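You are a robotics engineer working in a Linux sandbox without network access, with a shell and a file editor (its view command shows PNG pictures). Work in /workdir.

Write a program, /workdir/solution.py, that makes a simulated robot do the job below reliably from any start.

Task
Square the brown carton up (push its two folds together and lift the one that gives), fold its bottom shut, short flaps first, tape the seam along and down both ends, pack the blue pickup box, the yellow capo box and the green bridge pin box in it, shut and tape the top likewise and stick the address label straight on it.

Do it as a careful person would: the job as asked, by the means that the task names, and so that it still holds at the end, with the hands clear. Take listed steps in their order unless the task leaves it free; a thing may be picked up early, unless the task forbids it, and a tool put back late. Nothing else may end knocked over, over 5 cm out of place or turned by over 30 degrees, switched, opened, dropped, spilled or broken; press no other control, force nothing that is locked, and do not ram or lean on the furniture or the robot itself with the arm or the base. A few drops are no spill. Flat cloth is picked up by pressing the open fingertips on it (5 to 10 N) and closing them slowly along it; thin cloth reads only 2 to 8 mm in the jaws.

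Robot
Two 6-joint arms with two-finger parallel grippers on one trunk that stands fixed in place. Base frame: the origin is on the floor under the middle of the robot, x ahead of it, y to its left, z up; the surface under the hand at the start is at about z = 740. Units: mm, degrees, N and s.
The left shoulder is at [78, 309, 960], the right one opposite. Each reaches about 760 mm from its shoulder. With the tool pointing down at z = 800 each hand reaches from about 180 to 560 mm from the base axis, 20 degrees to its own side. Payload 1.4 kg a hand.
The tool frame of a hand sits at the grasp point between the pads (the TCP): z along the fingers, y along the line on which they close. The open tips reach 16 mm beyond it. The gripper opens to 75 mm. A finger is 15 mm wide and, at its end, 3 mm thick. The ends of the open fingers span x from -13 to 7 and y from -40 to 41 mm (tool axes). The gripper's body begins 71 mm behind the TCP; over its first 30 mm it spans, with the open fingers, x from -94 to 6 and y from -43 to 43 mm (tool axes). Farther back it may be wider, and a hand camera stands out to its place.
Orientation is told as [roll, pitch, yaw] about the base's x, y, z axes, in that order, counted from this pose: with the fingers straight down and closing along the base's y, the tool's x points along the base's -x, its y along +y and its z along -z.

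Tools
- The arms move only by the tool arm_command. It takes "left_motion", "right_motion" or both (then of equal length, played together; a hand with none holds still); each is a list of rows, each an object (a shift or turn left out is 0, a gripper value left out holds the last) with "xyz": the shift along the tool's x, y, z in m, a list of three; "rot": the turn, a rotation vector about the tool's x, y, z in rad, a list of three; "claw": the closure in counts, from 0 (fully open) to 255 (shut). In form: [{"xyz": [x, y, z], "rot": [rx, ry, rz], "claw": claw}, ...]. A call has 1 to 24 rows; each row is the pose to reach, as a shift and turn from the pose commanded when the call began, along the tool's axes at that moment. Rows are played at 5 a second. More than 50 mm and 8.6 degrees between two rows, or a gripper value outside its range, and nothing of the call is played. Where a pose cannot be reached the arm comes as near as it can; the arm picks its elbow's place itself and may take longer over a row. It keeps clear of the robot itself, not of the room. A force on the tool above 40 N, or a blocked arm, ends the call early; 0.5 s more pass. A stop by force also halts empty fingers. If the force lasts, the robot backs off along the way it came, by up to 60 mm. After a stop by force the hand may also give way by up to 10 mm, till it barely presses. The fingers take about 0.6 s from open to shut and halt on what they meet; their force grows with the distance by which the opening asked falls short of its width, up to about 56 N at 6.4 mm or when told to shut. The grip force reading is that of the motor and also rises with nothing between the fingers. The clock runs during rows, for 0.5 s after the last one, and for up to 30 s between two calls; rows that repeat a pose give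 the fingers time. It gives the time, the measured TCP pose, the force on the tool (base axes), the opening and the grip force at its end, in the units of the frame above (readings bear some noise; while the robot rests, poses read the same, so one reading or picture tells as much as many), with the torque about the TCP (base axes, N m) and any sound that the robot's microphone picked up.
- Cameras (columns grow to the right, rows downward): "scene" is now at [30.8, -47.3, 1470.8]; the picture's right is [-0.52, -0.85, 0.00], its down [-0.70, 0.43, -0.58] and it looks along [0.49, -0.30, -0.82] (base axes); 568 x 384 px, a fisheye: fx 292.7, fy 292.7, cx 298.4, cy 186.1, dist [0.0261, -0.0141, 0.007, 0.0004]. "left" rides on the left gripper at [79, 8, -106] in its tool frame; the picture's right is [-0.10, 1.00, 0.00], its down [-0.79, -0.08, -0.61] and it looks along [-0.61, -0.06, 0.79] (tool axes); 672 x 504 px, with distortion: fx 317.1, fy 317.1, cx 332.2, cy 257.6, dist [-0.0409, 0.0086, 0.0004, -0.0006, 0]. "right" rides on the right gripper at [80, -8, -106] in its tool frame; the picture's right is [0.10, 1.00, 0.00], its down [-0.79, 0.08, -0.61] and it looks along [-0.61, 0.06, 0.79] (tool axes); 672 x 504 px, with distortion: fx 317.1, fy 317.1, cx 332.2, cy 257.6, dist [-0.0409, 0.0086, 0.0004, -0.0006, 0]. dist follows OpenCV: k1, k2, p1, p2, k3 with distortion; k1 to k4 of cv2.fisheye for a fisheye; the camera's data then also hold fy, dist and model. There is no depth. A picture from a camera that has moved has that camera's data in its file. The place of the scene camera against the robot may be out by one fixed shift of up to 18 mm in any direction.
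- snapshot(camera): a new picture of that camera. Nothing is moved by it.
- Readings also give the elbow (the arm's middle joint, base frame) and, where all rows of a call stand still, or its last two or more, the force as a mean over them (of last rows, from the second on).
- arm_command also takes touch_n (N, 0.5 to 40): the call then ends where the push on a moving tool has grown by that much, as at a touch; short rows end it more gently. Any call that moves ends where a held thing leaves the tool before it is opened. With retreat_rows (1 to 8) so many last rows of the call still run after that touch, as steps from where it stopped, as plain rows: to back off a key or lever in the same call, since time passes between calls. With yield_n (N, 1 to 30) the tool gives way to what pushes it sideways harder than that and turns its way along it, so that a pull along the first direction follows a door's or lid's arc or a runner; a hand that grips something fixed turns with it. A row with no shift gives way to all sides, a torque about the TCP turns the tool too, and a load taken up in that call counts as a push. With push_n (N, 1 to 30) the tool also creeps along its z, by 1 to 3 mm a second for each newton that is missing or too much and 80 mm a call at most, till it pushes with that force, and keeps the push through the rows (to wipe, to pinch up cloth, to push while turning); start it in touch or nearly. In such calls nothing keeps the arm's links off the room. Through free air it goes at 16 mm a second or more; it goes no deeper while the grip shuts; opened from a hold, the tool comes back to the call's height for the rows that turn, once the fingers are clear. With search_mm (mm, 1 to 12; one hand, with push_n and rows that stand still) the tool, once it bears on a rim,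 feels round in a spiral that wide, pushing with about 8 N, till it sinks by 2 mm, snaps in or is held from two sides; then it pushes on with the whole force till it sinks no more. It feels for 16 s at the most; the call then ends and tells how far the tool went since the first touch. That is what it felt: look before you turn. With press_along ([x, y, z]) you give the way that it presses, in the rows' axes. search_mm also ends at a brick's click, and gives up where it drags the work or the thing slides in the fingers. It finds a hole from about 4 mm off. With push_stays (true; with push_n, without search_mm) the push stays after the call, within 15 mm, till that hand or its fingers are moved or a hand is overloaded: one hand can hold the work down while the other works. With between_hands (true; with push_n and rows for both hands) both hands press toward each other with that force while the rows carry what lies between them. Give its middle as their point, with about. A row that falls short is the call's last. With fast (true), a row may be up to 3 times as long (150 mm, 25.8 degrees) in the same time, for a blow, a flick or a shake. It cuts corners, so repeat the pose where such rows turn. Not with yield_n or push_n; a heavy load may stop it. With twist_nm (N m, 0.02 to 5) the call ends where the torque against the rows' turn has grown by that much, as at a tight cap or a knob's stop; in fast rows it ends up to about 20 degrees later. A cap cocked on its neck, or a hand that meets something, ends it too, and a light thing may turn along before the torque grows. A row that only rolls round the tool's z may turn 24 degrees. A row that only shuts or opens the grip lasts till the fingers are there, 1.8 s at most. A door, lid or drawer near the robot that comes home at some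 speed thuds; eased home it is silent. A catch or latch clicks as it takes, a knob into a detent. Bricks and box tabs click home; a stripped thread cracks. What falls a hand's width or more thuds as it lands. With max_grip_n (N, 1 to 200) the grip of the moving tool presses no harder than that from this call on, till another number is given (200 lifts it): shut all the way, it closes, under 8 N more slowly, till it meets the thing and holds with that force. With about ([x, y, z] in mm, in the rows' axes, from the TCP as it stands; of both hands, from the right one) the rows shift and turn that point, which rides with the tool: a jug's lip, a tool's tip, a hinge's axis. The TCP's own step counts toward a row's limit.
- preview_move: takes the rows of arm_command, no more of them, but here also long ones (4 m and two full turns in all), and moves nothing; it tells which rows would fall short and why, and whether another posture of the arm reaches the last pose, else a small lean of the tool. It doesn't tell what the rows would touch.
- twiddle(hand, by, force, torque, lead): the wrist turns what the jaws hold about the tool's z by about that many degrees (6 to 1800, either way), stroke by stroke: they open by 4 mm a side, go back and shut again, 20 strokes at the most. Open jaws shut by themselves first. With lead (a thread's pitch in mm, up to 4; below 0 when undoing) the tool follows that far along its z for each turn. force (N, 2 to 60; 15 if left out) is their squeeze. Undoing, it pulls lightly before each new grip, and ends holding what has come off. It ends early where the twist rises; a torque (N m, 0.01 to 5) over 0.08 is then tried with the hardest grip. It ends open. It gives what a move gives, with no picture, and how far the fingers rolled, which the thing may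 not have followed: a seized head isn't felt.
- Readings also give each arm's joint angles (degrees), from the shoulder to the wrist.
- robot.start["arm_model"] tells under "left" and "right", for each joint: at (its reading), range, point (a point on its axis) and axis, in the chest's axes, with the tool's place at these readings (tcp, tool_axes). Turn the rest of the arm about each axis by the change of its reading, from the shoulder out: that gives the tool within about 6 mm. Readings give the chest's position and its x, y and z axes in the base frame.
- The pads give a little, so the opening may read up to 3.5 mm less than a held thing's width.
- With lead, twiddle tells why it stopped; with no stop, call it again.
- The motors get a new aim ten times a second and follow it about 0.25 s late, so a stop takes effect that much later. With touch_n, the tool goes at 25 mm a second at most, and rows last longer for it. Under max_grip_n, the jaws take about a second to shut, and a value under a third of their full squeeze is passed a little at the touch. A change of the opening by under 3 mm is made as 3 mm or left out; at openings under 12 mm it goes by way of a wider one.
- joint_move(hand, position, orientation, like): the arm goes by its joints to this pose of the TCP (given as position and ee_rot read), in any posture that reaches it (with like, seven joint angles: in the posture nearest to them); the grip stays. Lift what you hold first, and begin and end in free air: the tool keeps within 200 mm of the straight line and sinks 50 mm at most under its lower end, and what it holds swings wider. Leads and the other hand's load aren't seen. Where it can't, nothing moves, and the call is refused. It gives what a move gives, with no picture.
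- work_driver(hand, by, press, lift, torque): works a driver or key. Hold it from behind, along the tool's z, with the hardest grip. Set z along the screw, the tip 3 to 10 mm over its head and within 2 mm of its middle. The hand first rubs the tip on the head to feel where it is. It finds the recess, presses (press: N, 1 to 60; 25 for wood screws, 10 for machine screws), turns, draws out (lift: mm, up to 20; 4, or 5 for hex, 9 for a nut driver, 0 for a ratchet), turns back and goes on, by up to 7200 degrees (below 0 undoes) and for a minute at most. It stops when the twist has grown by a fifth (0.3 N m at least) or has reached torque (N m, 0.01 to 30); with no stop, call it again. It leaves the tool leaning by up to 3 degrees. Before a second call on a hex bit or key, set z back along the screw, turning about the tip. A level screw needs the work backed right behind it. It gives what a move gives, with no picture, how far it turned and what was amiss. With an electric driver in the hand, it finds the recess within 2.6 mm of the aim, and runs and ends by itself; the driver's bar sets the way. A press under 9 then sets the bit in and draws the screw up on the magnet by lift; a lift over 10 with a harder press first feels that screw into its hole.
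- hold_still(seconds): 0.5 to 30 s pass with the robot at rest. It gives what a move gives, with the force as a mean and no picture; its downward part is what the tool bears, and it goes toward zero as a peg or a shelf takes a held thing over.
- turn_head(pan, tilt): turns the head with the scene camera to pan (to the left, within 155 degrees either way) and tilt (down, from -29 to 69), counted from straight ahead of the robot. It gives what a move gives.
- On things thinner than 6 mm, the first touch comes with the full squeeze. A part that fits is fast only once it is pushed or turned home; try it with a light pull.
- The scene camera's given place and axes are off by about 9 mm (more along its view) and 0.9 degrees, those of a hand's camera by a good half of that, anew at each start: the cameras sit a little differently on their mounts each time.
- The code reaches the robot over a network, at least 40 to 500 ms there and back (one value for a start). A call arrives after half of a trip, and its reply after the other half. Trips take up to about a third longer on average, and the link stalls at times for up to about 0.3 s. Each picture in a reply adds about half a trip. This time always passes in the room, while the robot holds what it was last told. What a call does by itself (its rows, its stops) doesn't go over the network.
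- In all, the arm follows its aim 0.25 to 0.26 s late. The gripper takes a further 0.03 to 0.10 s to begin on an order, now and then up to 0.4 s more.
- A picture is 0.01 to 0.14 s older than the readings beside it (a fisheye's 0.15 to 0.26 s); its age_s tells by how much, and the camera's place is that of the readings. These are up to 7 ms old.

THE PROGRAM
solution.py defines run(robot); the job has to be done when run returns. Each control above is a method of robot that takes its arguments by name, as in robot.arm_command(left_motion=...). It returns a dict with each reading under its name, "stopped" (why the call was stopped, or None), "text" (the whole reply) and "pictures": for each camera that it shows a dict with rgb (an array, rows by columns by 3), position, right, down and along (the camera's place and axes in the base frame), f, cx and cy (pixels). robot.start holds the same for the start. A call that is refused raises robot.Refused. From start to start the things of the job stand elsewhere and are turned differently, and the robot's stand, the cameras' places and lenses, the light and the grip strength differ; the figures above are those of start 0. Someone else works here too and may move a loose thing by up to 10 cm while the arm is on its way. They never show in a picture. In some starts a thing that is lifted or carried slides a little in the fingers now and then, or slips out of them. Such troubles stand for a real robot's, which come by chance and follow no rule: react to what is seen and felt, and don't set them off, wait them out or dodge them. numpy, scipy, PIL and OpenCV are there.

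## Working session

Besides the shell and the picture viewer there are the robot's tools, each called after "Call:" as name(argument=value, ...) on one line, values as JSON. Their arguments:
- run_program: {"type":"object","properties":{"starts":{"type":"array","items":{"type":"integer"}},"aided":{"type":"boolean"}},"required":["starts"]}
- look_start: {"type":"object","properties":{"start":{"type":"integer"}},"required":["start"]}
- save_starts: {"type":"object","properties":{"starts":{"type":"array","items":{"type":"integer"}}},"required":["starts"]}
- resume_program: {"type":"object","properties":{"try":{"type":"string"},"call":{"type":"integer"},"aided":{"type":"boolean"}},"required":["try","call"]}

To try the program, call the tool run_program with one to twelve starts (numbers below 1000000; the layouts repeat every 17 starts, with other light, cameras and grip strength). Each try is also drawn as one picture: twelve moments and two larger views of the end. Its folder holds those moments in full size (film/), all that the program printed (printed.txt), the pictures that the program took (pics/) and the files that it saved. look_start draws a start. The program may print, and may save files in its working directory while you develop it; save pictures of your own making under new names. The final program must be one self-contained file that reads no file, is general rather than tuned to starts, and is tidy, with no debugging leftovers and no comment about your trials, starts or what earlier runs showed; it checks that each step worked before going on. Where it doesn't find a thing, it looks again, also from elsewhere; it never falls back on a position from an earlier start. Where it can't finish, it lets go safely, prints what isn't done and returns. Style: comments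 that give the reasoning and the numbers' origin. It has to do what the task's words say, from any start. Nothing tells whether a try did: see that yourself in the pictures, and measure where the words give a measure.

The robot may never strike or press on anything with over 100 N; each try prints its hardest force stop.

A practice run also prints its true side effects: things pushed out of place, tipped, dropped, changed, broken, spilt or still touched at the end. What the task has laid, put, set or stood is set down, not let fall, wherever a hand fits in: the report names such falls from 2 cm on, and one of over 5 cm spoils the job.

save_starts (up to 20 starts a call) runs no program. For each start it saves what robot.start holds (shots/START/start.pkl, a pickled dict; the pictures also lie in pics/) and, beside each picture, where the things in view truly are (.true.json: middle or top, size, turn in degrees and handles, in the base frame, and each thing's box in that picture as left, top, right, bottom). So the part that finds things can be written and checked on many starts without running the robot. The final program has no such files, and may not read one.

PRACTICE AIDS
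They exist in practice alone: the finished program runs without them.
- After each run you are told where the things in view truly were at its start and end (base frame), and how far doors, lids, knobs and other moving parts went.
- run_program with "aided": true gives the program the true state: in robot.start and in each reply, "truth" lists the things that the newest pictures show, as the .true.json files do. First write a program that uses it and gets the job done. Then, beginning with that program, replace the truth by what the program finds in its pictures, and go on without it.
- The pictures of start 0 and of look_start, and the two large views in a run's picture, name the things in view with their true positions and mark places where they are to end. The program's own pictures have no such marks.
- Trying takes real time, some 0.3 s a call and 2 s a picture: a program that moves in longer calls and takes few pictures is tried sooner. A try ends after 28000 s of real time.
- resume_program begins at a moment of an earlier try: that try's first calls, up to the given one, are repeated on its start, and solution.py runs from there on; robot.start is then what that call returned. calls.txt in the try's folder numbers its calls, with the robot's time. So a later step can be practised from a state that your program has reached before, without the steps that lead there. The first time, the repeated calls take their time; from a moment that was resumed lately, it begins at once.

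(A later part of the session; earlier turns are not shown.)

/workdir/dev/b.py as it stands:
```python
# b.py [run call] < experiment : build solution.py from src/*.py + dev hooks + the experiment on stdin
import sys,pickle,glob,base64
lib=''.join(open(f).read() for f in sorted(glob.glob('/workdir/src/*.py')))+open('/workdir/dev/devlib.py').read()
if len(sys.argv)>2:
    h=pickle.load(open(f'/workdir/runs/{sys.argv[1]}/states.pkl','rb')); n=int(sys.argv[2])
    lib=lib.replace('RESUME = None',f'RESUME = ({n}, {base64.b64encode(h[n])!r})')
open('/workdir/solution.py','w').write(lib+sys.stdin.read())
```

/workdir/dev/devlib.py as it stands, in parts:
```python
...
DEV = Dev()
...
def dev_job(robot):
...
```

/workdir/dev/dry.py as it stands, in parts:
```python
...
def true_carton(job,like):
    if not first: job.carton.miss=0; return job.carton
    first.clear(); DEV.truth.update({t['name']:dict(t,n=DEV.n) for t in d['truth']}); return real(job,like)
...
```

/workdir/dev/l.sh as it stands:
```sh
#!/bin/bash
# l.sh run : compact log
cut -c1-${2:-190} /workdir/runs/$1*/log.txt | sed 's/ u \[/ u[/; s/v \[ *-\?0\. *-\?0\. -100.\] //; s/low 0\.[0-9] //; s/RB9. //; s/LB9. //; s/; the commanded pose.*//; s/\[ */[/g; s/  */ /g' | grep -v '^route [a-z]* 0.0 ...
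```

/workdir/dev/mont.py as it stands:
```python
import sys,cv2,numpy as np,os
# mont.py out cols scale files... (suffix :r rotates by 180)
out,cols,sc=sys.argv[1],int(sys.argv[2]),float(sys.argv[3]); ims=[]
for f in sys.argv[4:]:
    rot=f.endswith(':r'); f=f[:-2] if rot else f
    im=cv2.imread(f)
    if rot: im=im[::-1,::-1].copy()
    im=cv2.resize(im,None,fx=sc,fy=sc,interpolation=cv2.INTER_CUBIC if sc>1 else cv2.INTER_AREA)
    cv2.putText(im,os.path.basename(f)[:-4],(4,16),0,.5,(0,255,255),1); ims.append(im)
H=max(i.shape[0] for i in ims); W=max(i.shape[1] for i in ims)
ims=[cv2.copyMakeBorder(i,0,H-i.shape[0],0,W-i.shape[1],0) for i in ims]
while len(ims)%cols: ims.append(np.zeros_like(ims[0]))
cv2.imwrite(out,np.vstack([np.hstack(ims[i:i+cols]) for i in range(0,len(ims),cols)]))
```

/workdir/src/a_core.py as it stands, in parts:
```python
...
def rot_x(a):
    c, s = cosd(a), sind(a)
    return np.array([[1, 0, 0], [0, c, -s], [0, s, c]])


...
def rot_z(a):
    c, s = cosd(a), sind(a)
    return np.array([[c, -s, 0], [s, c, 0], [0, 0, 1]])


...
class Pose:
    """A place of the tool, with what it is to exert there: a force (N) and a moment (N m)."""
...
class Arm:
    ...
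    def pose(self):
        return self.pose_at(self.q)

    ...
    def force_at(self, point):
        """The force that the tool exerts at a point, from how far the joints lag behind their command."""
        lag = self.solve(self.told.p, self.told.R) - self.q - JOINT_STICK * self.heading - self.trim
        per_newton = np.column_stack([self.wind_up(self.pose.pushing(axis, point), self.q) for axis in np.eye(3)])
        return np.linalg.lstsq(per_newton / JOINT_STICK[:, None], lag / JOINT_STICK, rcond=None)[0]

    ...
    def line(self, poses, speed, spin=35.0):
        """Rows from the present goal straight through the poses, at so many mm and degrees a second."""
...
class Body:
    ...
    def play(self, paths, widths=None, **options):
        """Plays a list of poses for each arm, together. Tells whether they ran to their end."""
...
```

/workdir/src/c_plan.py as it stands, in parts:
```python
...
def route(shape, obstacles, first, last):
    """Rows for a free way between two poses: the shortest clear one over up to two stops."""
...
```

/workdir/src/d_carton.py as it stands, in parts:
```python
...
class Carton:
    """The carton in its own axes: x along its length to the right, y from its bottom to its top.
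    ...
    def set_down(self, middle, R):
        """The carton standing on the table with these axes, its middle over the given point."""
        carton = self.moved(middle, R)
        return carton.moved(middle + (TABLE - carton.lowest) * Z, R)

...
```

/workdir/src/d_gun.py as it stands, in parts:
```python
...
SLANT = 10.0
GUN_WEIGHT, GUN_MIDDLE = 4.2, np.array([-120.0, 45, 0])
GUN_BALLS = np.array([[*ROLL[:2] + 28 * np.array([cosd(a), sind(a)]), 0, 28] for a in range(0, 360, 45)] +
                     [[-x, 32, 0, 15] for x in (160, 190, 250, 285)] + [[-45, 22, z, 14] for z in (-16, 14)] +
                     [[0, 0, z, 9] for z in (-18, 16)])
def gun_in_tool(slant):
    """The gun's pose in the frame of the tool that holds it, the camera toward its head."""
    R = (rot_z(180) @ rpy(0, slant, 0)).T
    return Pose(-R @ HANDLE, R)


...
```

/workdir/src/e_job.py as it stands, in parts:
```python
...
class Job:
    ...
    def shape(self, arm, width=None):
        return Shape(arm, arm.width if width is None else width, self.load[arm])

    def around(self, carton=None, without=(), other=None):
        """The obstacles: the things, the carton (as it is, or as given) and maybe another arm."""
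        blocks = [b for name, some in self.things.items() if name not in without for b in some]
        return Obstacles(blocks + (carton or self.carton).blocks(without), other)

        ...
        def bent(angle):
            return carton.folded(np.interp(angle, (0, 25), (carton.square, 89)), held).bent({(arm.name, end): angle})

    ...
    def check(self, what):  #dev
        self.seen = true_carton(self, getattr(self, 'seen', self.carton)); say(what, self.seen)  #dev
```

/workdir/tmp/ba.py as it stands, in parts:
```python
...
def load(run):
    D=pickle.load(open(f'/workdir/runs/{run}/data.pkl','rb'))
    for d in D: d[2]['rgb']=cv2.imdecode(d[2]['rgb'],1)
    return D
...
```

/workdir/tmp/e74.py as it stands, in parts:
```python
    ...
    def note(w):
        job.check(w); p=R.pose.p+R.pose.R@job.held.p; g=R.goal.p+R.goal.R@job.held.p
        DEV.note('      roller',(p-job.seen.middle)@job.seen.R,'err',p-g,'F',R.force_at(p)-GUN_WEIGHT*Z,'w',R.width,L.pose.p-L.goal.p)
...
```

```bash
cd /workdir && cat src/c_plan.py src/d_carton.py src/d_gun.py; cat tmp/e76.py; cat dev/devlib.py
```

```text
# ------------------------------------------------------ keeping clear of things

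class Block:
    """A box-shaped piece of the room."""

    def __init__(self, centre, R, size):
        self.p, self.R, self.half = np.array(centre, float), R, np.array(size, float) / 2

    def at(self, x=0.0, y=0.0, z=0.0):
        return self.p + self.R @ [x, y, z]


ROOM = [Block([600, 0, TABLE - 200], np.eye(3), [2000, 3000, 400]),     # the table's plane
        Block([20, 0, 875], np.eye(3), [170, 700, 70]),                 # the beam that bears the arms
        Block([0, 0, 1000], np.eye(3), [90, 150, 1000])]                # the head's mast


def hand_shape(width):
    """Balls (x, y, z, radius) in the tool frame that stand for the fingers, palm, motor and camera."""
    balls = []
    for side in (1, -1):
        end, root = finger_points(width, side).reshape(2, 4, 3)
        for t in (0, 0.15, 0.33, 0.55, 0.78, 1):
            corners = end + t * (root - end)
            balls += [[*p, 0] for p in corners]
            if t > 0.3:
                balls += [[*(corners[0] + corners[2]) / 2, 0], [*(corners[1] + corners[3]) / 2, 0]]
    balls += [[x, y, -82, 14] for x in (-82, -44, -6) for y in (-33, 0, 33)]
    balls += [[-44, 0, z, 34] for z in (-115, -140)] + [[5, 0, -140, 10], [30, 0, -132, 10], [55, 0, -124, 10], [84, 0, -116, 20]]
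    return np.array(balls, float)


class Shape:
    """An arm with its hand at one opening and what it carries (balls in the tool frame)."""

    def __init__(self, arm, width, load=None):
        self.arm, self.balls = arm, hand_shape(width)
        # The fingertips may touch; farther back, more room is wanted, up to 12 mm.
        self.want = np.clip(0.2 * (TIP - self.balls[:, 2]) - 3, -3, 12)
        if load is not None:
            self.balls, self.want = np.vstack([self.balls, load]), np.r_[self.want, np.zeros(len(load))]

    def spheres(self, pose, as_told=False):
        """Middles, radii and wanted room of the balls of the hand, its load, the wrist and the forearm."""
        q = self.arm.joints_for(pose)
        if as_told:
            q = q + self.arm.wind_up(pose, q)
            pose = self.arm.pose_at(q)
        joints, along, _ = self.arm.chain(q + self.arm.offset)
        elbow, wrist, swivel = joints[2:5] + self.arm.shift
        back = -self.arm.side * along[4]        # the side on which the swivel's motor stands out
        reach = unit(wrist - elbow)
        tube = turn(np.degrees(np.arctan2(FOREARM[2], FOREARM[0])) * along[3]) @ reach
        limb = [[*swivel, 36], [*swivel + 45 * back, 36], [*swivel + 72 * back, 38], [*wrist, 40],
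                [*(wrist + swivel) / 2 + 25 * back, 36], [*elbow, 44]]
        limb += [[*wrist - mm * tube, 35] for mm in (45, 90, 135, 180, 225)]
        limb = np.array(limb)
        return (np.vstack([pose.p + self.balls[:, :3] @ pose.R.T, limb[:, :3]]), np.r_[self.balls[:, 3], limb[:, 3]],
                np.r_[self.want, [12] * len(limb)])


class Obstacles:
    """Blocks to keep clear of, and the other arm: its shape, followed by one or more poses."""

    def __init__(self, blocks, other=None):
        blocks = ROOM + list(blocks)
        self.p, self.R, self.half = (np.array([getattr(b, k) for b in blocks]) for k in ("p", "R", "half"))
        self.other = other and {told: [np.concatenate(part) for part in zip(*(other[0].spheres(pose, told) for pose in other[1:]))]
                                for told in (False, True)}

    def spare(self, shape, pose):
        """Millimetres of room beyond what is wanted, where it is least."""
        points, radii, want = shape.spheres(pose)
        out = abs((points - self.p[:, None]) @ self.R) - self.half[:, None]
        gap = (np.linalg.norm(np.maximum(out, 0), axis=2) + np.minimum(out.max(2), 0)).min(0)
        if self.other:
            middles, sizes, _ = self.other[False]
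            gap = np.minimum(gap, (cdist(points, middles) - sizes).min(1) - 6)
            # The robot itself keeps the commanded wrists and forearms (the big balls) about 4 cm from the other arm.
            middles, sizes, _ = self.other[True]
            between = cdist(shape.spheres(pose, True)[0], middles) - sizes - 40 + want[:, None]
            gap = np.minimum(gap, np.where(np.maximum(radii[:, None], sizes) > 34, between, np.inf).min(1))
        return (gap - radii - want).min()


def ease(shape, stations, at_least=-np.inf):
    """How well an arm does at (pose, obstacles) stations: below 0 it can't, and 1 is ample."""
    worst = 1.0
    for pose, obstacles in stations:
        worst = min(worst, shape.arm.room(pose) / 12)
        if worst > at_least:
            # Since the fingertips touch, 3 mm to spare is the most that a working pose can have.
            worst = min(worst, obstacles.spare(shape, pose) / 6 + 0.6)
        if worst <= at_least:
            break
    return worst


def best_of(options, what):
    """Of (cost, shape, stations, answer) options, the answer whose ease less its cost is greatest."""
    score, best, its_ease = -np.inf, None, -np.inf
    for cost, shape, stations, answer in sorted(options, key=lambda option: option[0]):
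        if 1 - cost <= score:
            break
        found = ease(shape, stations, score + cost)
        if found - cost > score:
            score, best, its_ease = found - cost, answer, found
            DEV.best = shape, stations, answer  #dev
    DEV.chose(what, its_ease, score)  #dev
    if its_ease < -0.5:
        raise Trouble(f"no way to {what}")
    return best


def best_pair(lefts, rights, what):
    """The same for two arms that pass their stations together, and so need room from each other."""
    ranked = []
    for options in (lefts, rights):
        found = []
        for cost, shape, stations, answer in sorted(options, key=lambda option: option[0]):
            its_ease = ease(shape, stations, -0.5) if len(found) < 40 else -1
            if its_ease > -0.5:
                found.append((its_ease - cost, its_ease, shape, [pose for pose, _ in stations], answer))
        ranked.append(found)
    score, best = -np.inf, None
    for left, right in sorted(itertools.product(*ranked), key=lambda pair: -pair[0][0] - pair[1][0]):
        alone = left[0] + right[0]
        if alone <= score:
            break
        between = ease(right[2], ((pose, Obstacles([], (left[2], other))) for pose, other in zip(right[3], left[3])), score - alone + 1)
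        if between > -0.5 and alone + between - 1 > score:
            score, best = alone + between - 1, (left[4], right[4])
            DEV.pair = left[1], right[1], between  #dev
    DEV.note('choose', what, [len(r) for r in ranked], round(score, 2), best, best and np.round(DEV.pair, 2))  #dev
    if best is None:
        raise Trouble(f"no way to {what}")
    return best


def route(shape, obstacles, first, last):
    """Rows for a free way between two poses: the shortest clear one over up to two stops."""
    arm, chance = shape.arm, np.random.default_rng(0)
    a, b = arm.joints_for(first), arm.joints_for(last)
    ends = [min(obstacles.spare(shape, pose), 14) - 1 for pose in (first, last)]

    def stop(end, t, wide):
        """A posture near one end, or on the way, and higher up."""
        pose = arm.pose_at(a + t * (b - a)) if end is None else end
        lift = chance.uniform(0, 1.5) * Z - chance.uniform(0, 1) * pose.R[:, 2] + chance.normal(0, 0.3, 3)
        q = arm.joints_for(pose.shifted(wide * lift))
        if (q > JOINT_HIGH + 25).all():
            q = arm.joints_for(pose) + chance.normal(0, 12, 6) - [0, 15, 0, 15, 0, 0]
        return np.clip(q + chance.normal(0, wide / 25, 6), JOINT_LOW + 8, JOINT_HIGH - 8)

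    ways = [[a, b]]
    for wide in np.repeat([50, 90, 140, 200], 25):
        ways += [[a, stop(None, chance.uniform(0.2, 0.8), wide), b], [a, stop(first, 0, wide), stop(last, 1, wide), b]]
    ways.sort(key=lambda way: np.linalg.norm(np.diff(way, axis=0) * [2, 2, 2, 1, 1, 0.5], axis=1).sum())
    best = (-np.inf, None)
    for way in ways:
        poses = [first] + [Pose(at.p, at.R, last.force, last.moment) for at in map(arm.pose_at, way[1:-1])] + [last]
        rows, worst = [row for p, q in zip(poses, poses[1:]) for row in arm.swing(p, q)], 0.0
        for row in rows[len(rows) // 2:] + rows[:len(rows) // 2]:
            # Near its ends a way can't have more room than they have.
            want = min(14, *(end + (0.15 - min(end, 0) / 60) * np.linalg.norm(row.p - pose.p)
                             for end, pose in zip(ends, (first, last))))
            worst = min(worst, obstacles.spare(shape, row) - want)
            if worst <= best[0]:
                break
        if worst > best[0]:
            best = (worst, rows)
        if worst == 0:
            break
    DEV.note('route', arm.name, round(best[0], 1), len(best[1]), np.round(ends), [round(obstacles.spare(shape, r)) for r in best[1]] if min(ends) < -6 else '')  #dev
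    if best[0] < -22:
        raise Trouble(f"no free way for the {arm.name} arm")
    return best[1]


# ------------------------------------------------------------------ the carton

CARD = 3.5
LONG, WIDE, TALL = 220.0, 150.0, 101.5      # inside; the folds hinge at the inner faces
FLAP = 74.7
FACE = (TALL + CARD) / 2    # from the middle to a shut end
LEG = 55.0                  # the tape runs so far down the ends; the leaflet shows about 50 mm


class Carton:
    """The carton in its own axes: x along its length to the right, y from its bottom to its top.

    Its origin is the middle of the front wall's inner face, and z points from there into it.
    square is the angle of the folds: 0 when flat, 90 when squared up.
    """
    SIDES = ("front", "right", "back", "left")

    def __init__(self, p, R, square, flaps=None):
        self.p, self.R, self.square = np.array(p, float), R, square
        self.flaps = dict(flaps or {(side, end): 0.0 for side in self.SIDES for end in (-1, 1)})

    def at(self, x=0.0, y=0.0, z=0.0):
        return self.p + self.R @ [x, y, z]

    @property
    def middle(self):
        return self.at(x=WIDE / 2 * cosd(self.square), z=WIDE / 2 * sind(self.square))

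    def moved(self, middle, R):
        return Carton(middle - R @ self.R.T @ (self.middle - self.p), R, self.square, self.flaps)

    def folded(self, square, fixed="front"):
        """The carton with its folds at another angle, and one long wall where it was."""
        shift = self.wall(fixed).p - Carton(self.p, self.R, square).wall(fixed).p
        return Carton(self.p + shift, self.R, square, self.flaps)

    def bent(self, flaps):
        return Carton(self.p, self.R, self.square, {**self.flaps, **flaps})

    @property
    def upper_end(self):
        return 1 if self.R[2, 1] > 0 else -1

    @property
    def way(self):
        """The direction of the seams, to the left."""
        return self.R[:, 0] * np.sign(self.R[1, 0])

    @property
    def near_side(self):
        return "front" if self.R[0, 2] > 0 else "back"

    @property
    def far_side(self):
        return "back" if self.R[0, 2] > 0 else "front"

    def wall(self, side):
        """A wall as a block: x along it, y to the top, z inward."""
        c, s = WIDE * cosd(self.square), WIDE * sind(self.square)
        x, z, angle, length = {"front": (0, 0, 0, LONG), "back": (c, s, 180, LONG),
                               "right": (c / 2 + LONG / 2, s / 2, self.square, WIDE),
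                               "left": (c / 2 - LONG / 2, s / 2, self.square + 180, WIDE)}[side]
        R = self.R @ rot_y(-angle)
        return Block(self.at(x=x, z=z) - CARD / 2 * R[:, 2], R, [length, TALL, CARD])

    def flap(self, side, end, angle=None):
        """A flap (end -1: at the bottom, 1: at the top) as a block in the axes of its wall."""
        wall = self.wall(side)
        R = wall.R @ rot_x(end * (self.flaps[side, end] if angle is None else angle))
        hinge = wall.at(y=end * (TALL / 2 - (0 if side in ("front", "back") else CARD)))    # short ones lie deeper
        return Block(hinge + end * FLAP / 2 * R[:, 1], R, [2 * wall.half[0] - 2 * CARD, FLAP, CARD])

    def blocks(self, without=()):
        return [self.wall(side) for side in self.SIDES] + [self.flap(*key) for key in self.flaps if key not in without]

    @property
    def lowest(self):
        return min(block.p[2] - abs(block.R[2]) @ block.half for block in self.blocks())

    def set_down(self, middle, R):
        """The carton standing on the table with these axes, its middle over the given point."""
        carton = self.moved(middle, R)
        return carton.moved(middle + (TABLE - carton.lowest) * Z, R)

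    def way_to(self, goal, steps):
        """The carton as it turns and shifts evenly to the goal, always on the table."""
        poses = (Pose(self.middle, self.R).toward(Pose(goal.middle, goal.R), t) for t in np.linspace(0, 1, steps + 1))
        return [self.set_down(pose.p, pose.R) for pose in poses]


# ---------------------------------------------------------------- the tape gun
# Its axes: the origin in the middle of the roller, x from the handle toward the head, y toward the
# blade, z along the roller to the open side, which is up where it lies.

ROLLER = 12.0
ROLL, ROLL_RADIUS = np.array([-102.5, 60.3, 0]), 52.5
HANDLE = np.array([-182.0, 32, -5])
SLANT = 10.0
GUN_WEIGHT, GUN_MIDDLE = 4.2, np.array([-120.0, 45, 0])
GUN_BALLS = np.array([[*ROLL[:2] + 28 * np.array([cosd(a), sind(a)]), 0, 28] for a in range(0, 360, 45)] +
                     [[-x, 32, 0, 15] for x in (160, 190, 250, 285)] + [[-45, 22, z, 14] for z in (-16, 14)] +
                     [[0, 0, z, 9] for z in (-18, 16)])


def gun_in_tool(slant):
    """The gun's pose in the frame of the tool that holds it, the camera toward its head."""
    R = (rot_z(180) @ rpy(0, slant, 0)).T
    return Pose(-R @ HANDLE, R)


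def wielding(held, roller, R):
    """The tool's pose, bearing the gun's weight, for a pose of the gun."""
    tool = R @ held.R.T
    return Pose(roller - tool @ held.p, tool).pushing(GUN_WEIGHT * Z, roller + R @ GUN_MIDDLE)


def gun_axes(way, lean):
    """The gun upright on its way, the blade behind, the handle leaning ahead."""
    x, y = -sind(lean) * way - cosd(lean) * Z, -cosd(lean) * way + sind(lean) * Z
    return np.column_stack([x, y, np.cross(x, y)])


def on_seam(carton, s):
    """The roller's middle, and the way that it presses, s mm along the tape from the middle of the seam."""
    way = carton.way
    flat, arc = LONG / 2 + CARD, np.pi / 2 * ROLLER
    bend = np.sign(s) * np.clip(90 * (abs(s) - flat) / arc, 0, 90)
    out = cosd(bend) * Z + sind(bend) * way
    return carton.middle + np.clip(s, -flat, flat) * way + (FACE - max(0, abs(s) - flat - arc)) * Z + ROLLER * out, -out
def run(robot):
    job = dev_job(robot); DEV.quiet=True; b=job.body; L,R=b.arms
    job.carton = true_carton(job, Carton([338,-193,866],rot_z(-77)@rot_x(-90),88).bent({('right',-1):78,('left',-1):86})); true_gun(job)
    say('start',job.carton)
    job.travel({R:ready(R)},exact=False)
    goal=job.carton.set_down(np.array([425,-212,866.]),rot_z(-58)@rot_x(-90))
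    job.fold_long('back',goal); job.fold_long('front',job.carton)
    job.travel({L:ready(L)},exact=False)
    job.take_gun(); gun_note(job)
    job.tape(); job.check('cut')
    job.travel({R:Pose([380,-420,1050],R.goal.R)},exact=False); job.check('away')
    job.travel({L:aimed([250,40,1000],job.carton.middle+50*Z,0,L)},exact=False); b.look('left')


import os, time, warnings
warnings.simplefilter('ignore')
np.set_printoptions(precision=1, suppress=True, linewidth=200)
class Dev:
    """development hooks: logging, state saving for resume"""
    def __init__(s):
        s.f = open('log.txt', 'w', buffering=1) if os.path.exists('.link') else None
        s.n = 0; s.truth = {}; s.states = {}; s.pics = []; s.keep = False; s.t0 = time.time(); s.quiet = False
    def note(s, *a): print(*a, file=s.f)
    def hook(s, robot):
        dev = s
        class Proxy:
            start = robot.start; Refused = robot.Refused
            def __getattr__(p, name):
                def g(**kw):
                    dev.n += 1; r = getattr(robot, name)(**kw); dev.eat(r); return r
                return g
        s.eat(robot.start); return Proxy()
    def eat(s, r):
        for t in r.get('truth', []): s.truth[t['name']] = dict(t, n=s.n)
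    def moved(s, b, paths):
        r = b.reply
        if r['stopped']: s.note(s.n, 'STOP', r['stopped'], [l for l in r['text'].split('\n') if ':' not in l[:30] or 'short' in l][:3])
        extra = [l for l in r['text'].split('\n') if any(w in l for w in ('sound', 'heard', 'short', 'clear of'))]
        if extra: s.note(s.n, 'TEXT', extra)
        if not s.quiet:
            for a in paths: s.note(s.n, a.name[0], 'goal', a.goal.p, 'err', a.pose.p - a.goal.p, turn_of(a.pose.R @ a.goal.R.T), 'F', a.goal.force, r[a.name + '_contact_force'], 'w', a.width)
        s.save(b)
    def save(s, b):
        s.states[s.n] = pickle.dumps(dict(head=b.head, truth=s.truth, extra=getattr(s, 'extra', None), arms=[{k: (('P', v.__dict__) if isinstance(v, Pose) else v) for k, v in a.__dict__.items()} for a in b.arms]))
        pickle.dump(s.states, open('states.pkl', 'wb'))
    def restore(s, b):
        if RESUME is None: return False
        import base64
        s.n = RESUME[0]; d = pickle.loads(base64.b64decode(RESUME[1])); b.head = d['head']; s.truth = {**d['truth'], **s.truth}; s.extra = d['extra']
        for a, v in zip(b.arms, d['arms']):
            for k, x in v.items(): setattr(a, k, Pose(**x[1]) if isinstance(x, tuple) and isinstance(x[0], str) else x)
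        return True
    def looked(s, b, cam, r):
        c = r['pictures'][cam]; k = 1 if cam == 'scene' else -1
        cv2.imwrite(f'v{s.n:03d}{cam[0]}.jpg', c['rgb'][::k, ::k, ::-1], [1, 93])
        d = dict(c); d['rgb'] = cv2.imencode('.png', c['rgb'])[1]
        pickle.dump(dict(n=s.n, cam=cam, pic=d, reply={k: v for k, v in b.reply.items() if k not in ('pictures', 'truth', 'text')}, truth=r.get('truth'),
                         cal=([(a.offset, a.shift, a.camera) for a in b.arms], b.head)), open(f'p{s.n:03d}.pkl', 'wb'))
    def chose(s, what, e, score):
        shape, st, ans = s.best; txt = ''
        if e < 0.5:
            k = int(np.argmin([ease(shape, [x]) for x in st])); txt = f'station {k}/{len(st)} ' + why(st[k][1], shape, st[k][0])
        s.note('choose', what, round(e, 2), round(score, 2), [x for x in ans if np.ndim(x) == 0] if isinstance(ans, tuple) else '', txt)
    def state(s, what=''):
        o = []
        for n, t in s.truth.items():
            if t['n'] < s.n - 2: continue
            if n == 'brown carton': o.insert(0, f"C{t['centre']} y{t['yaw']} t{t['tilt']}")
            elif n.startswith('brown carton') and 'now' in t: o.append(''.join(w[0] for w in n.split()[2:]).upper() + f"={t['now']:.0f}")
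        s.note('   ', s.n, what, ' '.join(o[:1] + sorted(o[1:])))
def why(obs,shape,pose):
    points, radii, want = shape.spheres(pose)
    out = abs((points - obs.p[:, None]) @ obs.R) - obs.half[:, None]
    gap = (np.linalg.norm(np.maximum(out, 0), axis=2) + np.minimum(out.max(2), 0))-radii-want
    b,k=np.unravel_index(gap.argmin(),gap.shape)
    o=''
    if obs.other:
        for t in (False,True):
            p=shape.spheres(pose,t)[0]; m,r,_=obs.other[t]; d=cdist(p,m)-r-radii[:,None]
            if t: d=np.where(np.maximum(radii[:,None],r)>34,d,999)
            i,j=np.unravel_index(d.argmin(),d.shape); o+=f' other{int(t)} {d.min():.0f} ({shape.balls[i,:3] if i<len(shape.balls) else i-len(shape.balls)} r{r[j]:.0f} at {m[j].round()})'
    return o+f" room {shape.arm.room(pose):.0f} q {shape.arm.joints_for(pose).round()} gap {gap.min():.1f} block {b} {obs.p[b]} ball {shape.balls[k] if k<len(shape.balls) else k-len(shape.balls)}"
RESUME = None
DEV = Dev()
CAL11 = dict(left=([-0.15, 0.24, 0.18, 1.57, -0.64, -1.6], [3.6, -3.4, 0]), right=([0.29, -0.44, 0.44, 2.22, 1.09, -1.27], [8.06, -1.5, 0]))
def true_things(job):
    T = DEV.truth
    for n in ('blue pickup box', 'yellow capo box', 'green bridge pin box', 'label feeder', 'red tape gun'):
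        if n in T: job.things[n] = [Block(T[n]['centre'], rot_z(T[n]['yaw']), T[n]['size'])]
    if 'red tape gun' in T:
        g = job.things['red tape gun'][0]
        job.things['red tape gun'] = [Block(g.at(-90, -18), g.R, [126, 30, 40]), Block(g.at(30, 15), g.R, [88, 88, 58]), Block(g.at(100, -35), g.R @ rot_z(-25), [115, 40, 58])]
def dev_job(robot):
    job = Job(DEV.hook(robot)); b = job.body
    if not DEV.restore(b):
        for a in b.arms: a.offset, a.shift = map(np.array, CAL11[a.name])
        b.start_afresh()
        b.take(b.robot.turn_head(pan=-15, tilt=55))
        b.play({a: a.swing(a.goal, stowed(a)) for a in b.arms}); b.look('scene')
        DEV.truth.update({'red tape gun': dict(centre=[420, -524, 769], size=[307, 125, 58], yaw=2, n=0), 'label feeder': dict(centre=[610, 99, 777], size=[120, 118, 75], yaw=-85, n=0)})
    true_things(job); job.things['leaflet'] = [leaflet_block([677, -207], -87)]
    return job
def true_carton(job, like):
    """the carton as the truth has it (hinge pivots give the axes)"""
    job.body.look('scene'); T = DEV.truth; c = T['brown carton']
    fresh = {k[13:]: t for k, t in T.items() if k.startswith('brown carton ') and t['n'] >= DEV.n - 1}
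    a = next((t['now'] if k != 'back wall' else 180 - t['now'] for k, t in fresh.items() if k.endswith('wall')), like.square)
    flaps = {**like.flaps, **{(k.split()[0], 1 if 'top' in k else -1): t['now'] for k, t in fresh.items() if k.endswith('flap')}}
    def model(x): return Carton(x[:3], turn(x[3:]) @ like.R, a, flaps)
    def res(x):
        m = model(x); r = [m.wall('front').p - c['centre']] if c['n'] >= DEV.n - 1 else []
        for k, t in fresh.items():
            if k.endswith('wall'): r.append(m.wall(k.split()[0]).p - t['centre'])
            elif k.endswith('flap'): r.append(m.flap(k.split()[0], 1 if 'top' in k else -1).p - t['centre'])
        return np.r_[np.ravel(r), x[3:] * 1e-3]
    s = least_squares(res, np.r_[like.p, 0, 0, 0]); m = model(s.x); m.miss = abs(s.fun).max(); return m
def say(what, m):
    m.miss = getattr(m, "miss", 0)
    DEV.note('   ', DEV.n, what, 'mid', m.middle, 'u', (m.R[:, 0] * 100).round(), 'v', (m.R[:, 1] * 100).round(), 'sq', round(m.square), 'low', round(m.lowest - TABLE, 1),
             ' '.join(f"{k[0][0].upper()}{'BT'[k[1] > 0]}{v:.0f}" for k, v in m.flaps.items() if abs(v) > 1.5), '' if m.miss < 3 else f'miss {m.miss:.0f}')
def true_gun(job):
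    t = DEV.truth['red tape gun']; R = rot_z(t['yaw']); job.gun = Pose(np.array(t['centre']) + R @ [141.5, -50.3, -1], R)
def gun_note(job, what=''):
    job.body.look('scene'); t = DEV.truth.get('red tape gun'); R = job.right.pose
    if not t or t['n'] < DEV.n: return DEV.note('   ', DEV.n, what, 'gun unseen')
    G = Pose(R.p + R.R @ job.held.p, R.R @ job.held.R)
    c = G.p + G.R @ [-141.5, 50.3, 1]; h = G.p + G.R @ [-235, 32, 1]
    DEV.note('   ', DEV.n, what, 'gun true-model (gun axes): centre', (t['centre'] - c) @ G.R, 'handle', (t['handles'][0] - h) @ G.R, 'tilt', t['tilt'], round(np.degrees(np.arccos(G.R[2, 2]))), 'w', job.right.width, job.body.reply['right_grip_force'])
def leaflet_block(c, yaw):
    R = rot_z(yaw); return Block(np.r_[c[:2], 873] + R @ [0, -29, 0], R @ rot_x(-27), [420, 4, 297])
```

```bash
cd /workdir && dev/l.sh 076
```

```text
 162 start mid [424.8 -199.9 866.2] u[22. -97. -0.] sq 87 BB-6 
choose hold a long flap 1.0 0.86 
 173 gripped 2.4 mid [428.8 -199.7 867.6] u[23. -97. 0.] v [-2. -0. -100.] sq 87 BB-4 
 175 moved mid [434.6 -209.2 867.5] u[54. -84. 1.] v [1. -1. -100.] sq 87 BB-4 
 175 plan mid [425. -212. 865.5] u[53. -85. 0.] sq 87 BB-6 
 177 roll 45 2.4 mid [433.7 -208.5 866.7] u[54. -84. 1.] v [0. -1. -100.] sq 89 BB46 
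 [-2.2 1.2 -1.4] [0.2 -0.5 -0.1]
 179 roll 88 2.8 mid [433.7 -211.5 869.6] u[53. -85. 2.] v [2. -1. -100.] sq 90 BB83 
 [-2.4 -0.3 5.1] [-3.7 2.2 -0.3]
 183 released mid [431.4 -211.6 866.3] u[54. -84. 0.] sq 90 FT2 BB44 
choose hold a long flap 1.0 0.86 
 189 gripped 2.4 mid [432.4 -215. 866.7] u[53. -85. -0.] sq 88 BB44 
 191 moved mid [432.6 -215.4 867. ] u[53. -85. -0.] v [1. 0. -100.] sq 88 BB44 
 191 plan mid [425. -212. 865.5] u[53. -85. 0.] sq 87 BB45 
 193 roll 45 2.4 mid [433.6 -214.1 866.2] u[53. -85. 0.] sq 88 FB45 BB44 
 [-2.1 1.9 -1.9] [0.2 1. -0.1]
 195 roll 88 2.4 mid [434. -214.7 866.1] u[53. -85. 0.] sq 88 FB85 BB44 LB100 
 [-1.6 1.5 1.9] [0.5 -1.1 -0.7]
 199 released mid [435.7 -214.5 866.2] u[54. -84. -0.] sq 88 FB45 BB44 
dry turned 18
 209 gun true-model (gun axes): centre [-2.7 -0.3 -1.7] handle [-3.2 1.5 -1.4] tilt 1 0 w 22.0 52.2
choose hold the flaps shut 1.0 0.58 
 223 shut mid [435. -214.2 866.1] u[55. -84. 0.] sq 87 FB90 BB90 BT2 
 [-7.4 3.7 -4.2] [0.6 -0. -12.7] 18.8
 230 roll (-187.34955592153875, -5, 6) mid [435. -214.5 866.2] u[55. -84. 0.] sq 87 FB90 BB90 BT2 
 roller [120.5 0.8 -8.9] err [2.7 -2.5 0.8] F [-5.4 1.1 1.3] w 22.0 [-6.9 2.5 -3.7]
231 TEXT ['heard: rip, rip']
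 232 roll (-138.34955592153875, -5, 6) mid [435. -214.3 866.2] u[55. -84. 0.] sq 87 FB90 BB90 BT2 
 roller [120.5 -44.7 -8. ] err [2.3 0.9 1.6] F [-5.4 1.1 0.1] w 22.0 [-6.9 2.5 -3.7]
 234 roll (np.float64(-107.5), np.float64(0.0), 0, 4) mid [435. -214.5 866.2] u[55. -84. 0.] sq 87 FB90 BB90 BT2 
 roller [96.6 -70.8 -9.3] err [-3.4 -3.1 -0. ] F [0.9 2. 1.9] w 22.0 [-7.7 3.7 -4.2]
240 TEXT ['heard: rip']
 241 roll (-107.5, 0, 7) mid [435. -214.5 866.2] u[55. -84. 0.] sq 87 FB90 BB90 BT2 
 roller [96.5 -61.8 -10.7] err [-3.4 1.9 -1.4] F [0.6 6. -0.3] w 22.0 [-7.6 3.6 -4.2]
242 TEXT ['heard: rip, rip, rip']
 243 roll (0, 5, 7) mid [435. -214.5 866.2] u[55. -84. 0.] sq 87 FB90 BB90 BT2 
 roller [-2.7 -61.1 -9. ] err [4.8 2.7 -2. ] F [-0.2 5.3 -1.1] w 22.0 [-7.7 3.6 -4.2]
choose steady the carton 1.0 -0.02 [50, 58, 62, -40, -45] 
247 TEXT ['heard: rip, rip, rip']
248 TEXT ['heard: rip, rip']
 249 roll (107.5, 35, 7) mid [433.9 -212.5 868.3] u[55. -84. 2.] v [1. -2. -100.] sq 87 FB90 BB90 BT2 
 roller [-105.6 -62.4 -8.8] err [5.9 1.7 -4.3] F [-0.5 8.1 1.1] w 22.0 [-3.4 0.7 0.3]
 251 roll (107.5, 49, 1) mid [435.3 -215.7 866.3] u[55. -84. 0.] sq 87 FB90 BB90 BT2 
 roller [-118.1 -58.6 -6.2] err [-1.9 5.2 -2. ] F [-0.6 0.4 0.1] w 22.0 [-3.5 0.7 0.2]
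 259 roll (np.float64(138.34955592153875), np.float64(49.0), 0, 4) mid [436.1 -215.5 866.3] u[55. -84. 0.] sq 87 FB90 BB90 BT2 
 roller [-138. -46. -8.2] err [0.3 0.1 -3.7] F [0.9 1.6 2.9] w 22.0 [0.2 2.2 -4.6]
262 TEXT ['heard: rip']
 263 roll (138.34955592153875, 49, 6) mid [436.2 -215.4 866.1] u[55. -83. 0.] sq 87 FB90 BB90 BT2 
 roller [-112.3 -58. -12.3] err [22.2 -12. -7.9] F [2.1 1.7 -1.5] w 22.0 [-0.3 2.8 -4.8]
264 TEXT ['heard: rip']
 265 roll (187.34955592153875, 49, 6) mid [437.5 -215.1 866.1] u[55. -83. 0.] sq 88 FB90 BB90 BT2 
 roller [-116.6 -42.6 3.2] err [18.3 -45.4 8.3] F [5.1 10.8 0.1] w 22.0 [0.2 3.1 -5.3]
 267 roll (187.34955592153875, 49, 0, 8) mid [437.4 -215.1 866.1] u[55. -83. 0.] sq 88 FB90 BB90 BT2 
 roller [-144.4 -7.5 1.4] err [-1.5 -10.3 6.1] F [-0.7 2.4 -0.1] w 22.0 [0.5 2.3 -4.6]
 271 cut mid [437.1 -215.4 866.1] u[55. -83. -0.] sq 87 FB90 BB90 BT2 
272 TEXT ['heard: snap']
 273 away mid [460.3 -355.8 853.4] u[4. -2. -100.] v [42. 91. 0.] sq 87 low -0.1 FB90 BB90 
```

View /workdir/runs/076_start11/film.png

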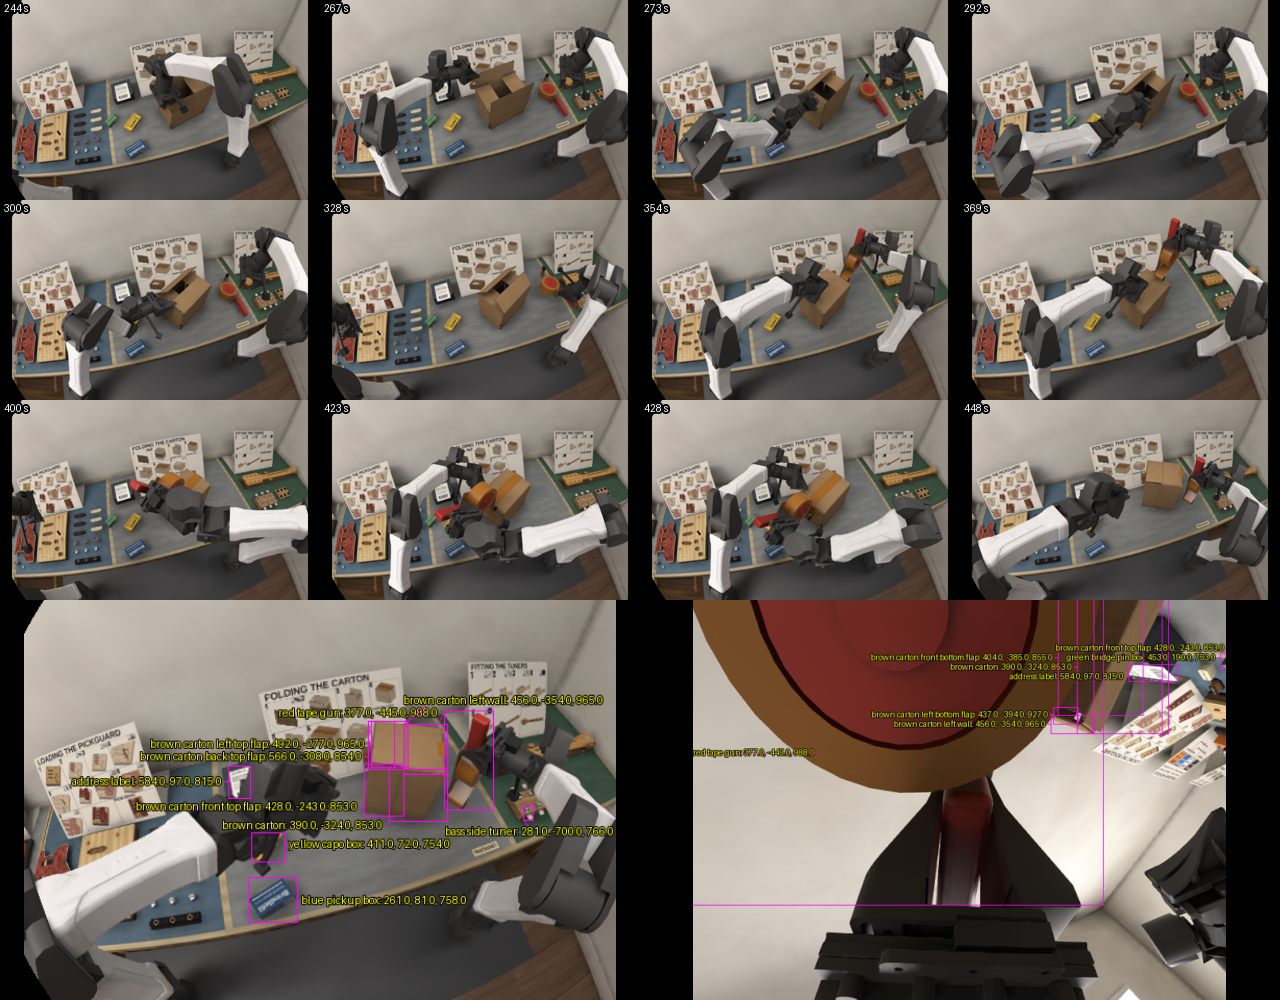

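```bash
cd /workdir && ls runs/076_start11/film runs/076_start11/*.jpg | tr '\n' ' ' | cut -c1-1500; tail -12 runs/076_start11/calls.txt | cut -c1-200; cat dev/crop.py | head -20
```

```text
runs/076_start11/v162s.jpg runs/076_start11/v173s.jpg runs/076_start11/v175s.jpg runs/076_start11/v177s.jpg runs/076_start11/v179s.jpg runs/076_start11/v183s.jpg runs/076_start11/v189s.jpg runs/076_start11/v191s.jpg runs/076_start11/v193s.jpg runs/076_start11/v195s.jpg runs/076_start11/v199s.jpg runs/076_start11/v209s.jpg runs/076_start11/v223s.jpg runs/076_start11/v230s.jpg runs/076_start11/v232s.jpg runs/076_start11/v234s.jpg runs/076_start11/v241s.jpg runs/076_start11/v243s.jpg runs/076_start11/v244l.jpg runs/076_start11/v249s.jpg runs/076_start11/v251s.jpg runs/076_start11/v259s.jpg runs/076_start11/v263s.jpg runs/076_start11/v265s.jpg runs/076_start11/v267s.jpg runs/076_start11/v271s.jpg runs/076_start11/v273s.jpg runs/076_start11/v275l.jpg  runs/076_start11/film: 00_244s.png 01_267s.png 02_273s.png 03_292s.png 04_300s.png 05_328s.png 06_354s.png 07_369s.png 08_400s.png 09_423s.png 10_428s.png 11_448s.png 
264 425.2 s arm_command
265 425.4 s snapshot
266 427.4 s arm_command
267 427.6 s snapshot
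268 430.5 s arm_command
269 434.8 s arm_command
270 438.2 s arm_command
271 438.4 s snapshot
272 442.5 s arm_command
273 442.7 s snapshot
274 447.1 s arm_command
275 447.3 s snapshot
import sys,cv2,numpy as np
# crop.py out scale file[:r],x0,y0,x1,y1 ...   (coordinates after the optional 180 deg turn)
out,sc=sys.argv[1],float(sys.argv[2]); ims=[]
for a in sys.argv[3:]:
    f,*b=a.split(','); x0,y0,x1,y1=map(int,b)
    im=cv2.imread(f[:-2] if f.endswith(':r') else f)
    if f.endswith(':r'): im=im[::-1,::-1]
    im=cv2.resize(im[y0:y1,x0:x1],None,fx=sc,fy=sc,interpolation=cv2.INTER_CUBIC)
    im=(255*(im/255.)**0.7).astype(np.uint8); ims.append(im)
H=max(i.shape[0] for i in ims)
cv2.imwrite(out,np.hstack([cv2.copyMakeBorder(i,0,H-i.shape[0],0,4,0) for i in ims]))
```

```bash
cd /workdir && R=runs/076_start11 && python3 dev/crop.py tmp/a.png 2.2 $R/v267s.jpg,200,80,400,260 $R/v271s.jpg,200,80,400,260 $R/v273s.jpg,230,50,430,230 && python3 dev/mont.py tmp/b.png 2 0.9 $R/v244l.jpg $R/v275l.jpg
```

```text
(no output)
```

View /workdir/tmp/a.png

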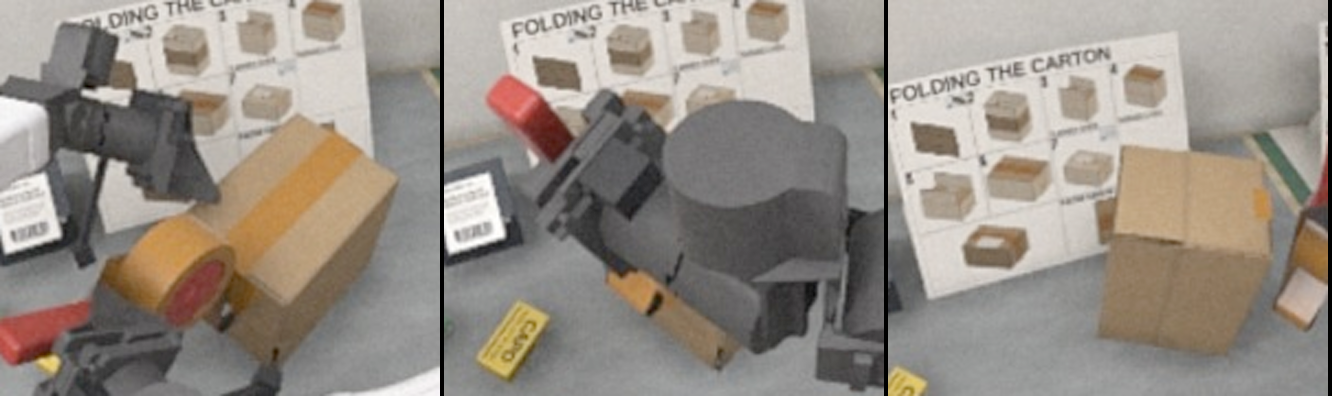

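View /workdir/tmp/b.png

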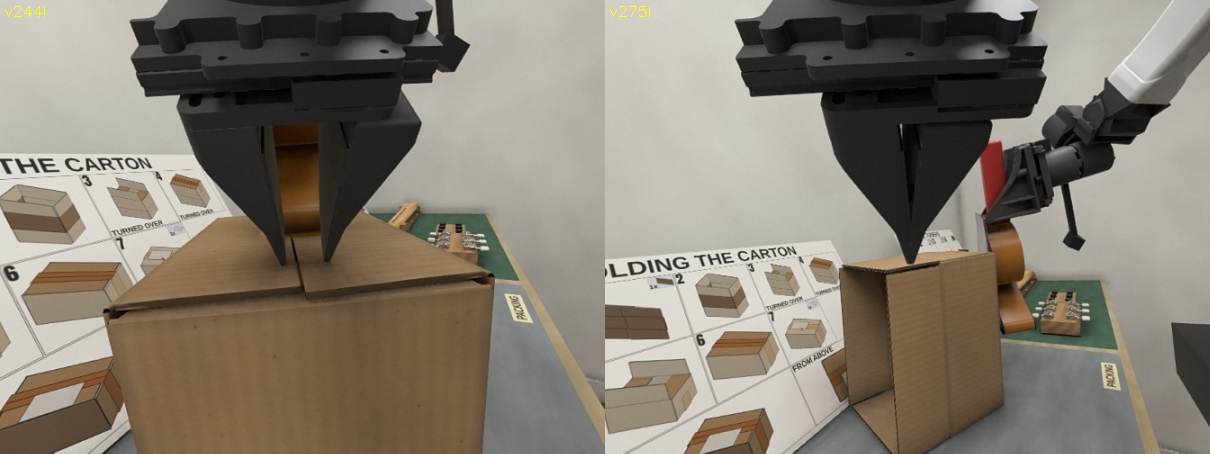

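```bash
cd /workdir && cat tmp/e74.py && cat > tmp/e77.py <<'EOF'
def run(robot):
    job = dev_job(robot); DEV.quiet=True; b=job.body; L,R=b.arms
    like=Carton([338,-193,866],rot_z(-58)@rot_x(-90),88).bent({(s,-1):90 for s in Carton.SIDES})
    job.carton = true_carton(job, like); job.things.pop('red tape gun',None)
    job.held = gun_in_tool(SLANT); job.load[R] = np.column_stack([job.held.p + GUN_BALLS[:, :3] @ job.held.R.T, GUN_BALLS[:, 3]])
    job.carton=job.carton.set_down(np.array([425,-212,866.]),rot_z(-58)@rot_x(-90))
    rows = route(job.shape(R), job.around(other=(job.shape(L), L.goal)), R.goal, Pose([380,-420,1050],R.goal.R))
    rows = R.line(rows, 60)
    for i in range(0,len(rows),3):
        b.play({R:rows[i:i+3]}); job.check('step'); p=R.pose.p+R.pose.R@job.held.p
        DEV.note('     roller',p,'F',R.force_at(p)-GUN_WEIGHT*Z)
EOF
dev/dry.py 076_start11 270 < tmp/e77.py | tail -5
```

```text
def run(robot):
    job = dev_job(robot); DEV.quiet=True; b=job.body; L,R=b.arms
    job.carton = true_carton(job, Carton([338,-193,866],rot_z(-77)@rot_x(-90),88).bent({(s,-1):90 for s in Carton.SIDES}))
    job.held=gun_in_tool(SLANT); job.load[R]=np.column_stack([job.held.p + GUN_BALLS[:, :3] @ job.held.R.T, GUN_BALLS[:, 3]]); job.things.pop('red tape gun',None)
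    def note(w):
        job.check(w); p=R.pose.p+R.pose.R@job.held.p; g=R.goal.p+R.goal.R@job.held.p
        DEV.note('      roller',(p-job.seen.middle)@job.seen.R,'err',p-g,'F',R.force_at(p)-GUN_WEIGHT*Z,'w',R.width,L.pose.p-L.goal.p)
    def go(*steps,speed=30,hold=None):
        rows=R.line([job.rolling(*s) for s in steps],speed)
        b.play({R:rows,L:[hold.pushing(-0.7*r.force*[1,1,0]) for r in rows]} if hold else {R:rows})
    for gap in (75,90,105,120,150): go((5,0,0,gap)); DEV.note('gap',gap)
    note('pulled'); b.look('left')
    go((-182,-10,0,90),speed=80); go((-182,-10,0,10),speed=60); b.settle(R); hold=L.goal
    go((-182,-10,0,0),(-182,-10,6,0),speed=15,hold=hold); note('pressed')
    go((-132,-10,6,0,0),(-126,-5,6,0,1),(-120,0,6,0,1),(-113,5,7,0,1),(-90,10,7,0,0),hold=hold); note('edge')
    go((0,10,7),hold=hold); note('mid')
    b.move({L:Pose(L.pose.p,L.goal.R)}); b.move({L:L.goal.shifted(50*Z+40*Y)}); job.travel({L:Pose([230,380,1120],rpy(0,-30,10))},{L:0},exact=False)
    go((50,25,7),(108,45,7)); note('far edge')
    go((110,60,2),(112,100,2)); note('flat')
    press=job.steady([job.rolling(s,100,6) for s in (112,132,187)],13)
    job.travel({L:press(30,0)}); b.move({L:[press(0,0),press(0,13)]},speed=25); hold=L.goal; note('braced')
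    go((112,100,6),(120,100,6),(126,100,6),(132,100,6),speed=15,hold=hold); note('corner')
    go((185,100,6),hold=hold); note('leg')
    go((185,100,0,0),(185,100,0,4),hold=hold)
    b.move({L:[press(0,0),press(40,0)]},speed=50); job.travel({L:Pose([230,380,1120],rpy(0,-30,10))},exact=False)
    for s,lean,gap in ((185,50,4),(185,40,4),(185,30,9),(185,20,15),(195,30,12),(205,35,10),(220,42,10),(240,48,10),(260,55,10),(280,60,10)):
        go((s,lean,0,gap)); note(f'{s} lean {lean}')bash: dev/dry.py: Permission denied
```

```bash
cd /workdir && chmod +x dev/dry.py; head -3 dev/dry.py; python3 dev/dry.py 076_start11 270 < tmp/e77.py | tail -5; cat dev/b.py; cat dev/dry.py
```

```text
# dry.py run call < experiment : builds solution.py (as b.py) and runs it on an ideal robot; planned carton stands in for the truth
import sys,subprocess,os,glob
exp=sys.stdin.read(); open("/workdir/tmp/last_exp.py","w").write(exp); subprocess.run([sys.executable,'/workdir/dev/b.py']+sys.argv[1:],input=exp,text=True)
route right 0.0 13 [13 13] 
dry ok 8.4 s
# b.py [run call] < experiment : build solution.py from src/*.py + dev hooks + the experiment on stdin
import sys,pickle,glob,base64
lib=''.join(open(f).read() for f in sorted(glob.glob('/workdir/src/*.py')))+open('/workdir/dev/devlib.py').read()
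if len(sys.argv)>2:
    h=pickle.load(open(f'/workdir/runs/{sys.argv[1]}/states.pkl','rb')); n=int(sys.argv[2])
    lib=lib.replace('RESUME = None',f'RESUME = ({n}, {base64.b64encode(h[n])!r})')
open('/workdir/solution.py','w').write(lib+sys.stdin.read())
# dry.py run call < experiment : builds solution.py (as b.py) and runs it on an ideal robot; planned carton stands in for the truth
import sys,subprocess,os,glob
exp=sys.stdin.read(); open("/workdir/tmp/last_exp.py","w").write(exp); subprocess.run([sys.executable,'/workdir/dev/b.py']+sys.argv[1:],input=exp,text=True)
os.chdir('/workdir/tmp'); exec(open('/workdir/solution.py').read()); src=open('/workdir/dev/off.py').read(); exec(src[src.index('class Fake'):])
rs=[d for d in recs(sys.argv[1]) if d['truth']]; d=min(rs,key=lambda d:abs(d['n']-int(sys.argv[2])-.6))
robot=Dry(d['reply']); first=[True]; real=true_carton
robot.snapshot=lambda camera:None; robot.hold_still=lambda seconds:robot.r
def true_carton(job,like):
    if not first: job.carton.miss=0; return job.carton
    first.clear(); DEV.truth.update({t['name']:dict(t,n=DEV.n) for t in d['truth']}); return real(job,like)
Body.look=lambda *a:None; DEV.save=lambda b:None; Body.settle=lambda *a,**k:None
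def note(*a):
    if a[0] in('choose','route','dry'): print(*a,flush=True)
def moved(s,b,paths):
    for a in b.arms: a.q=a.joints_for(a.goal)
    if min(a.room(p) for a,ps in paths.items() for p in ps)<5: print('  room',[(a.name,round(min(a.room(p) for p in ps))) for a,ps in paths.items()])
DEV.note=note; Dev.moved=moved
try: run(robot); print('dry ok', robot.rows/5,'s')
except Trouble as e: print('TROUBLE',e)
```

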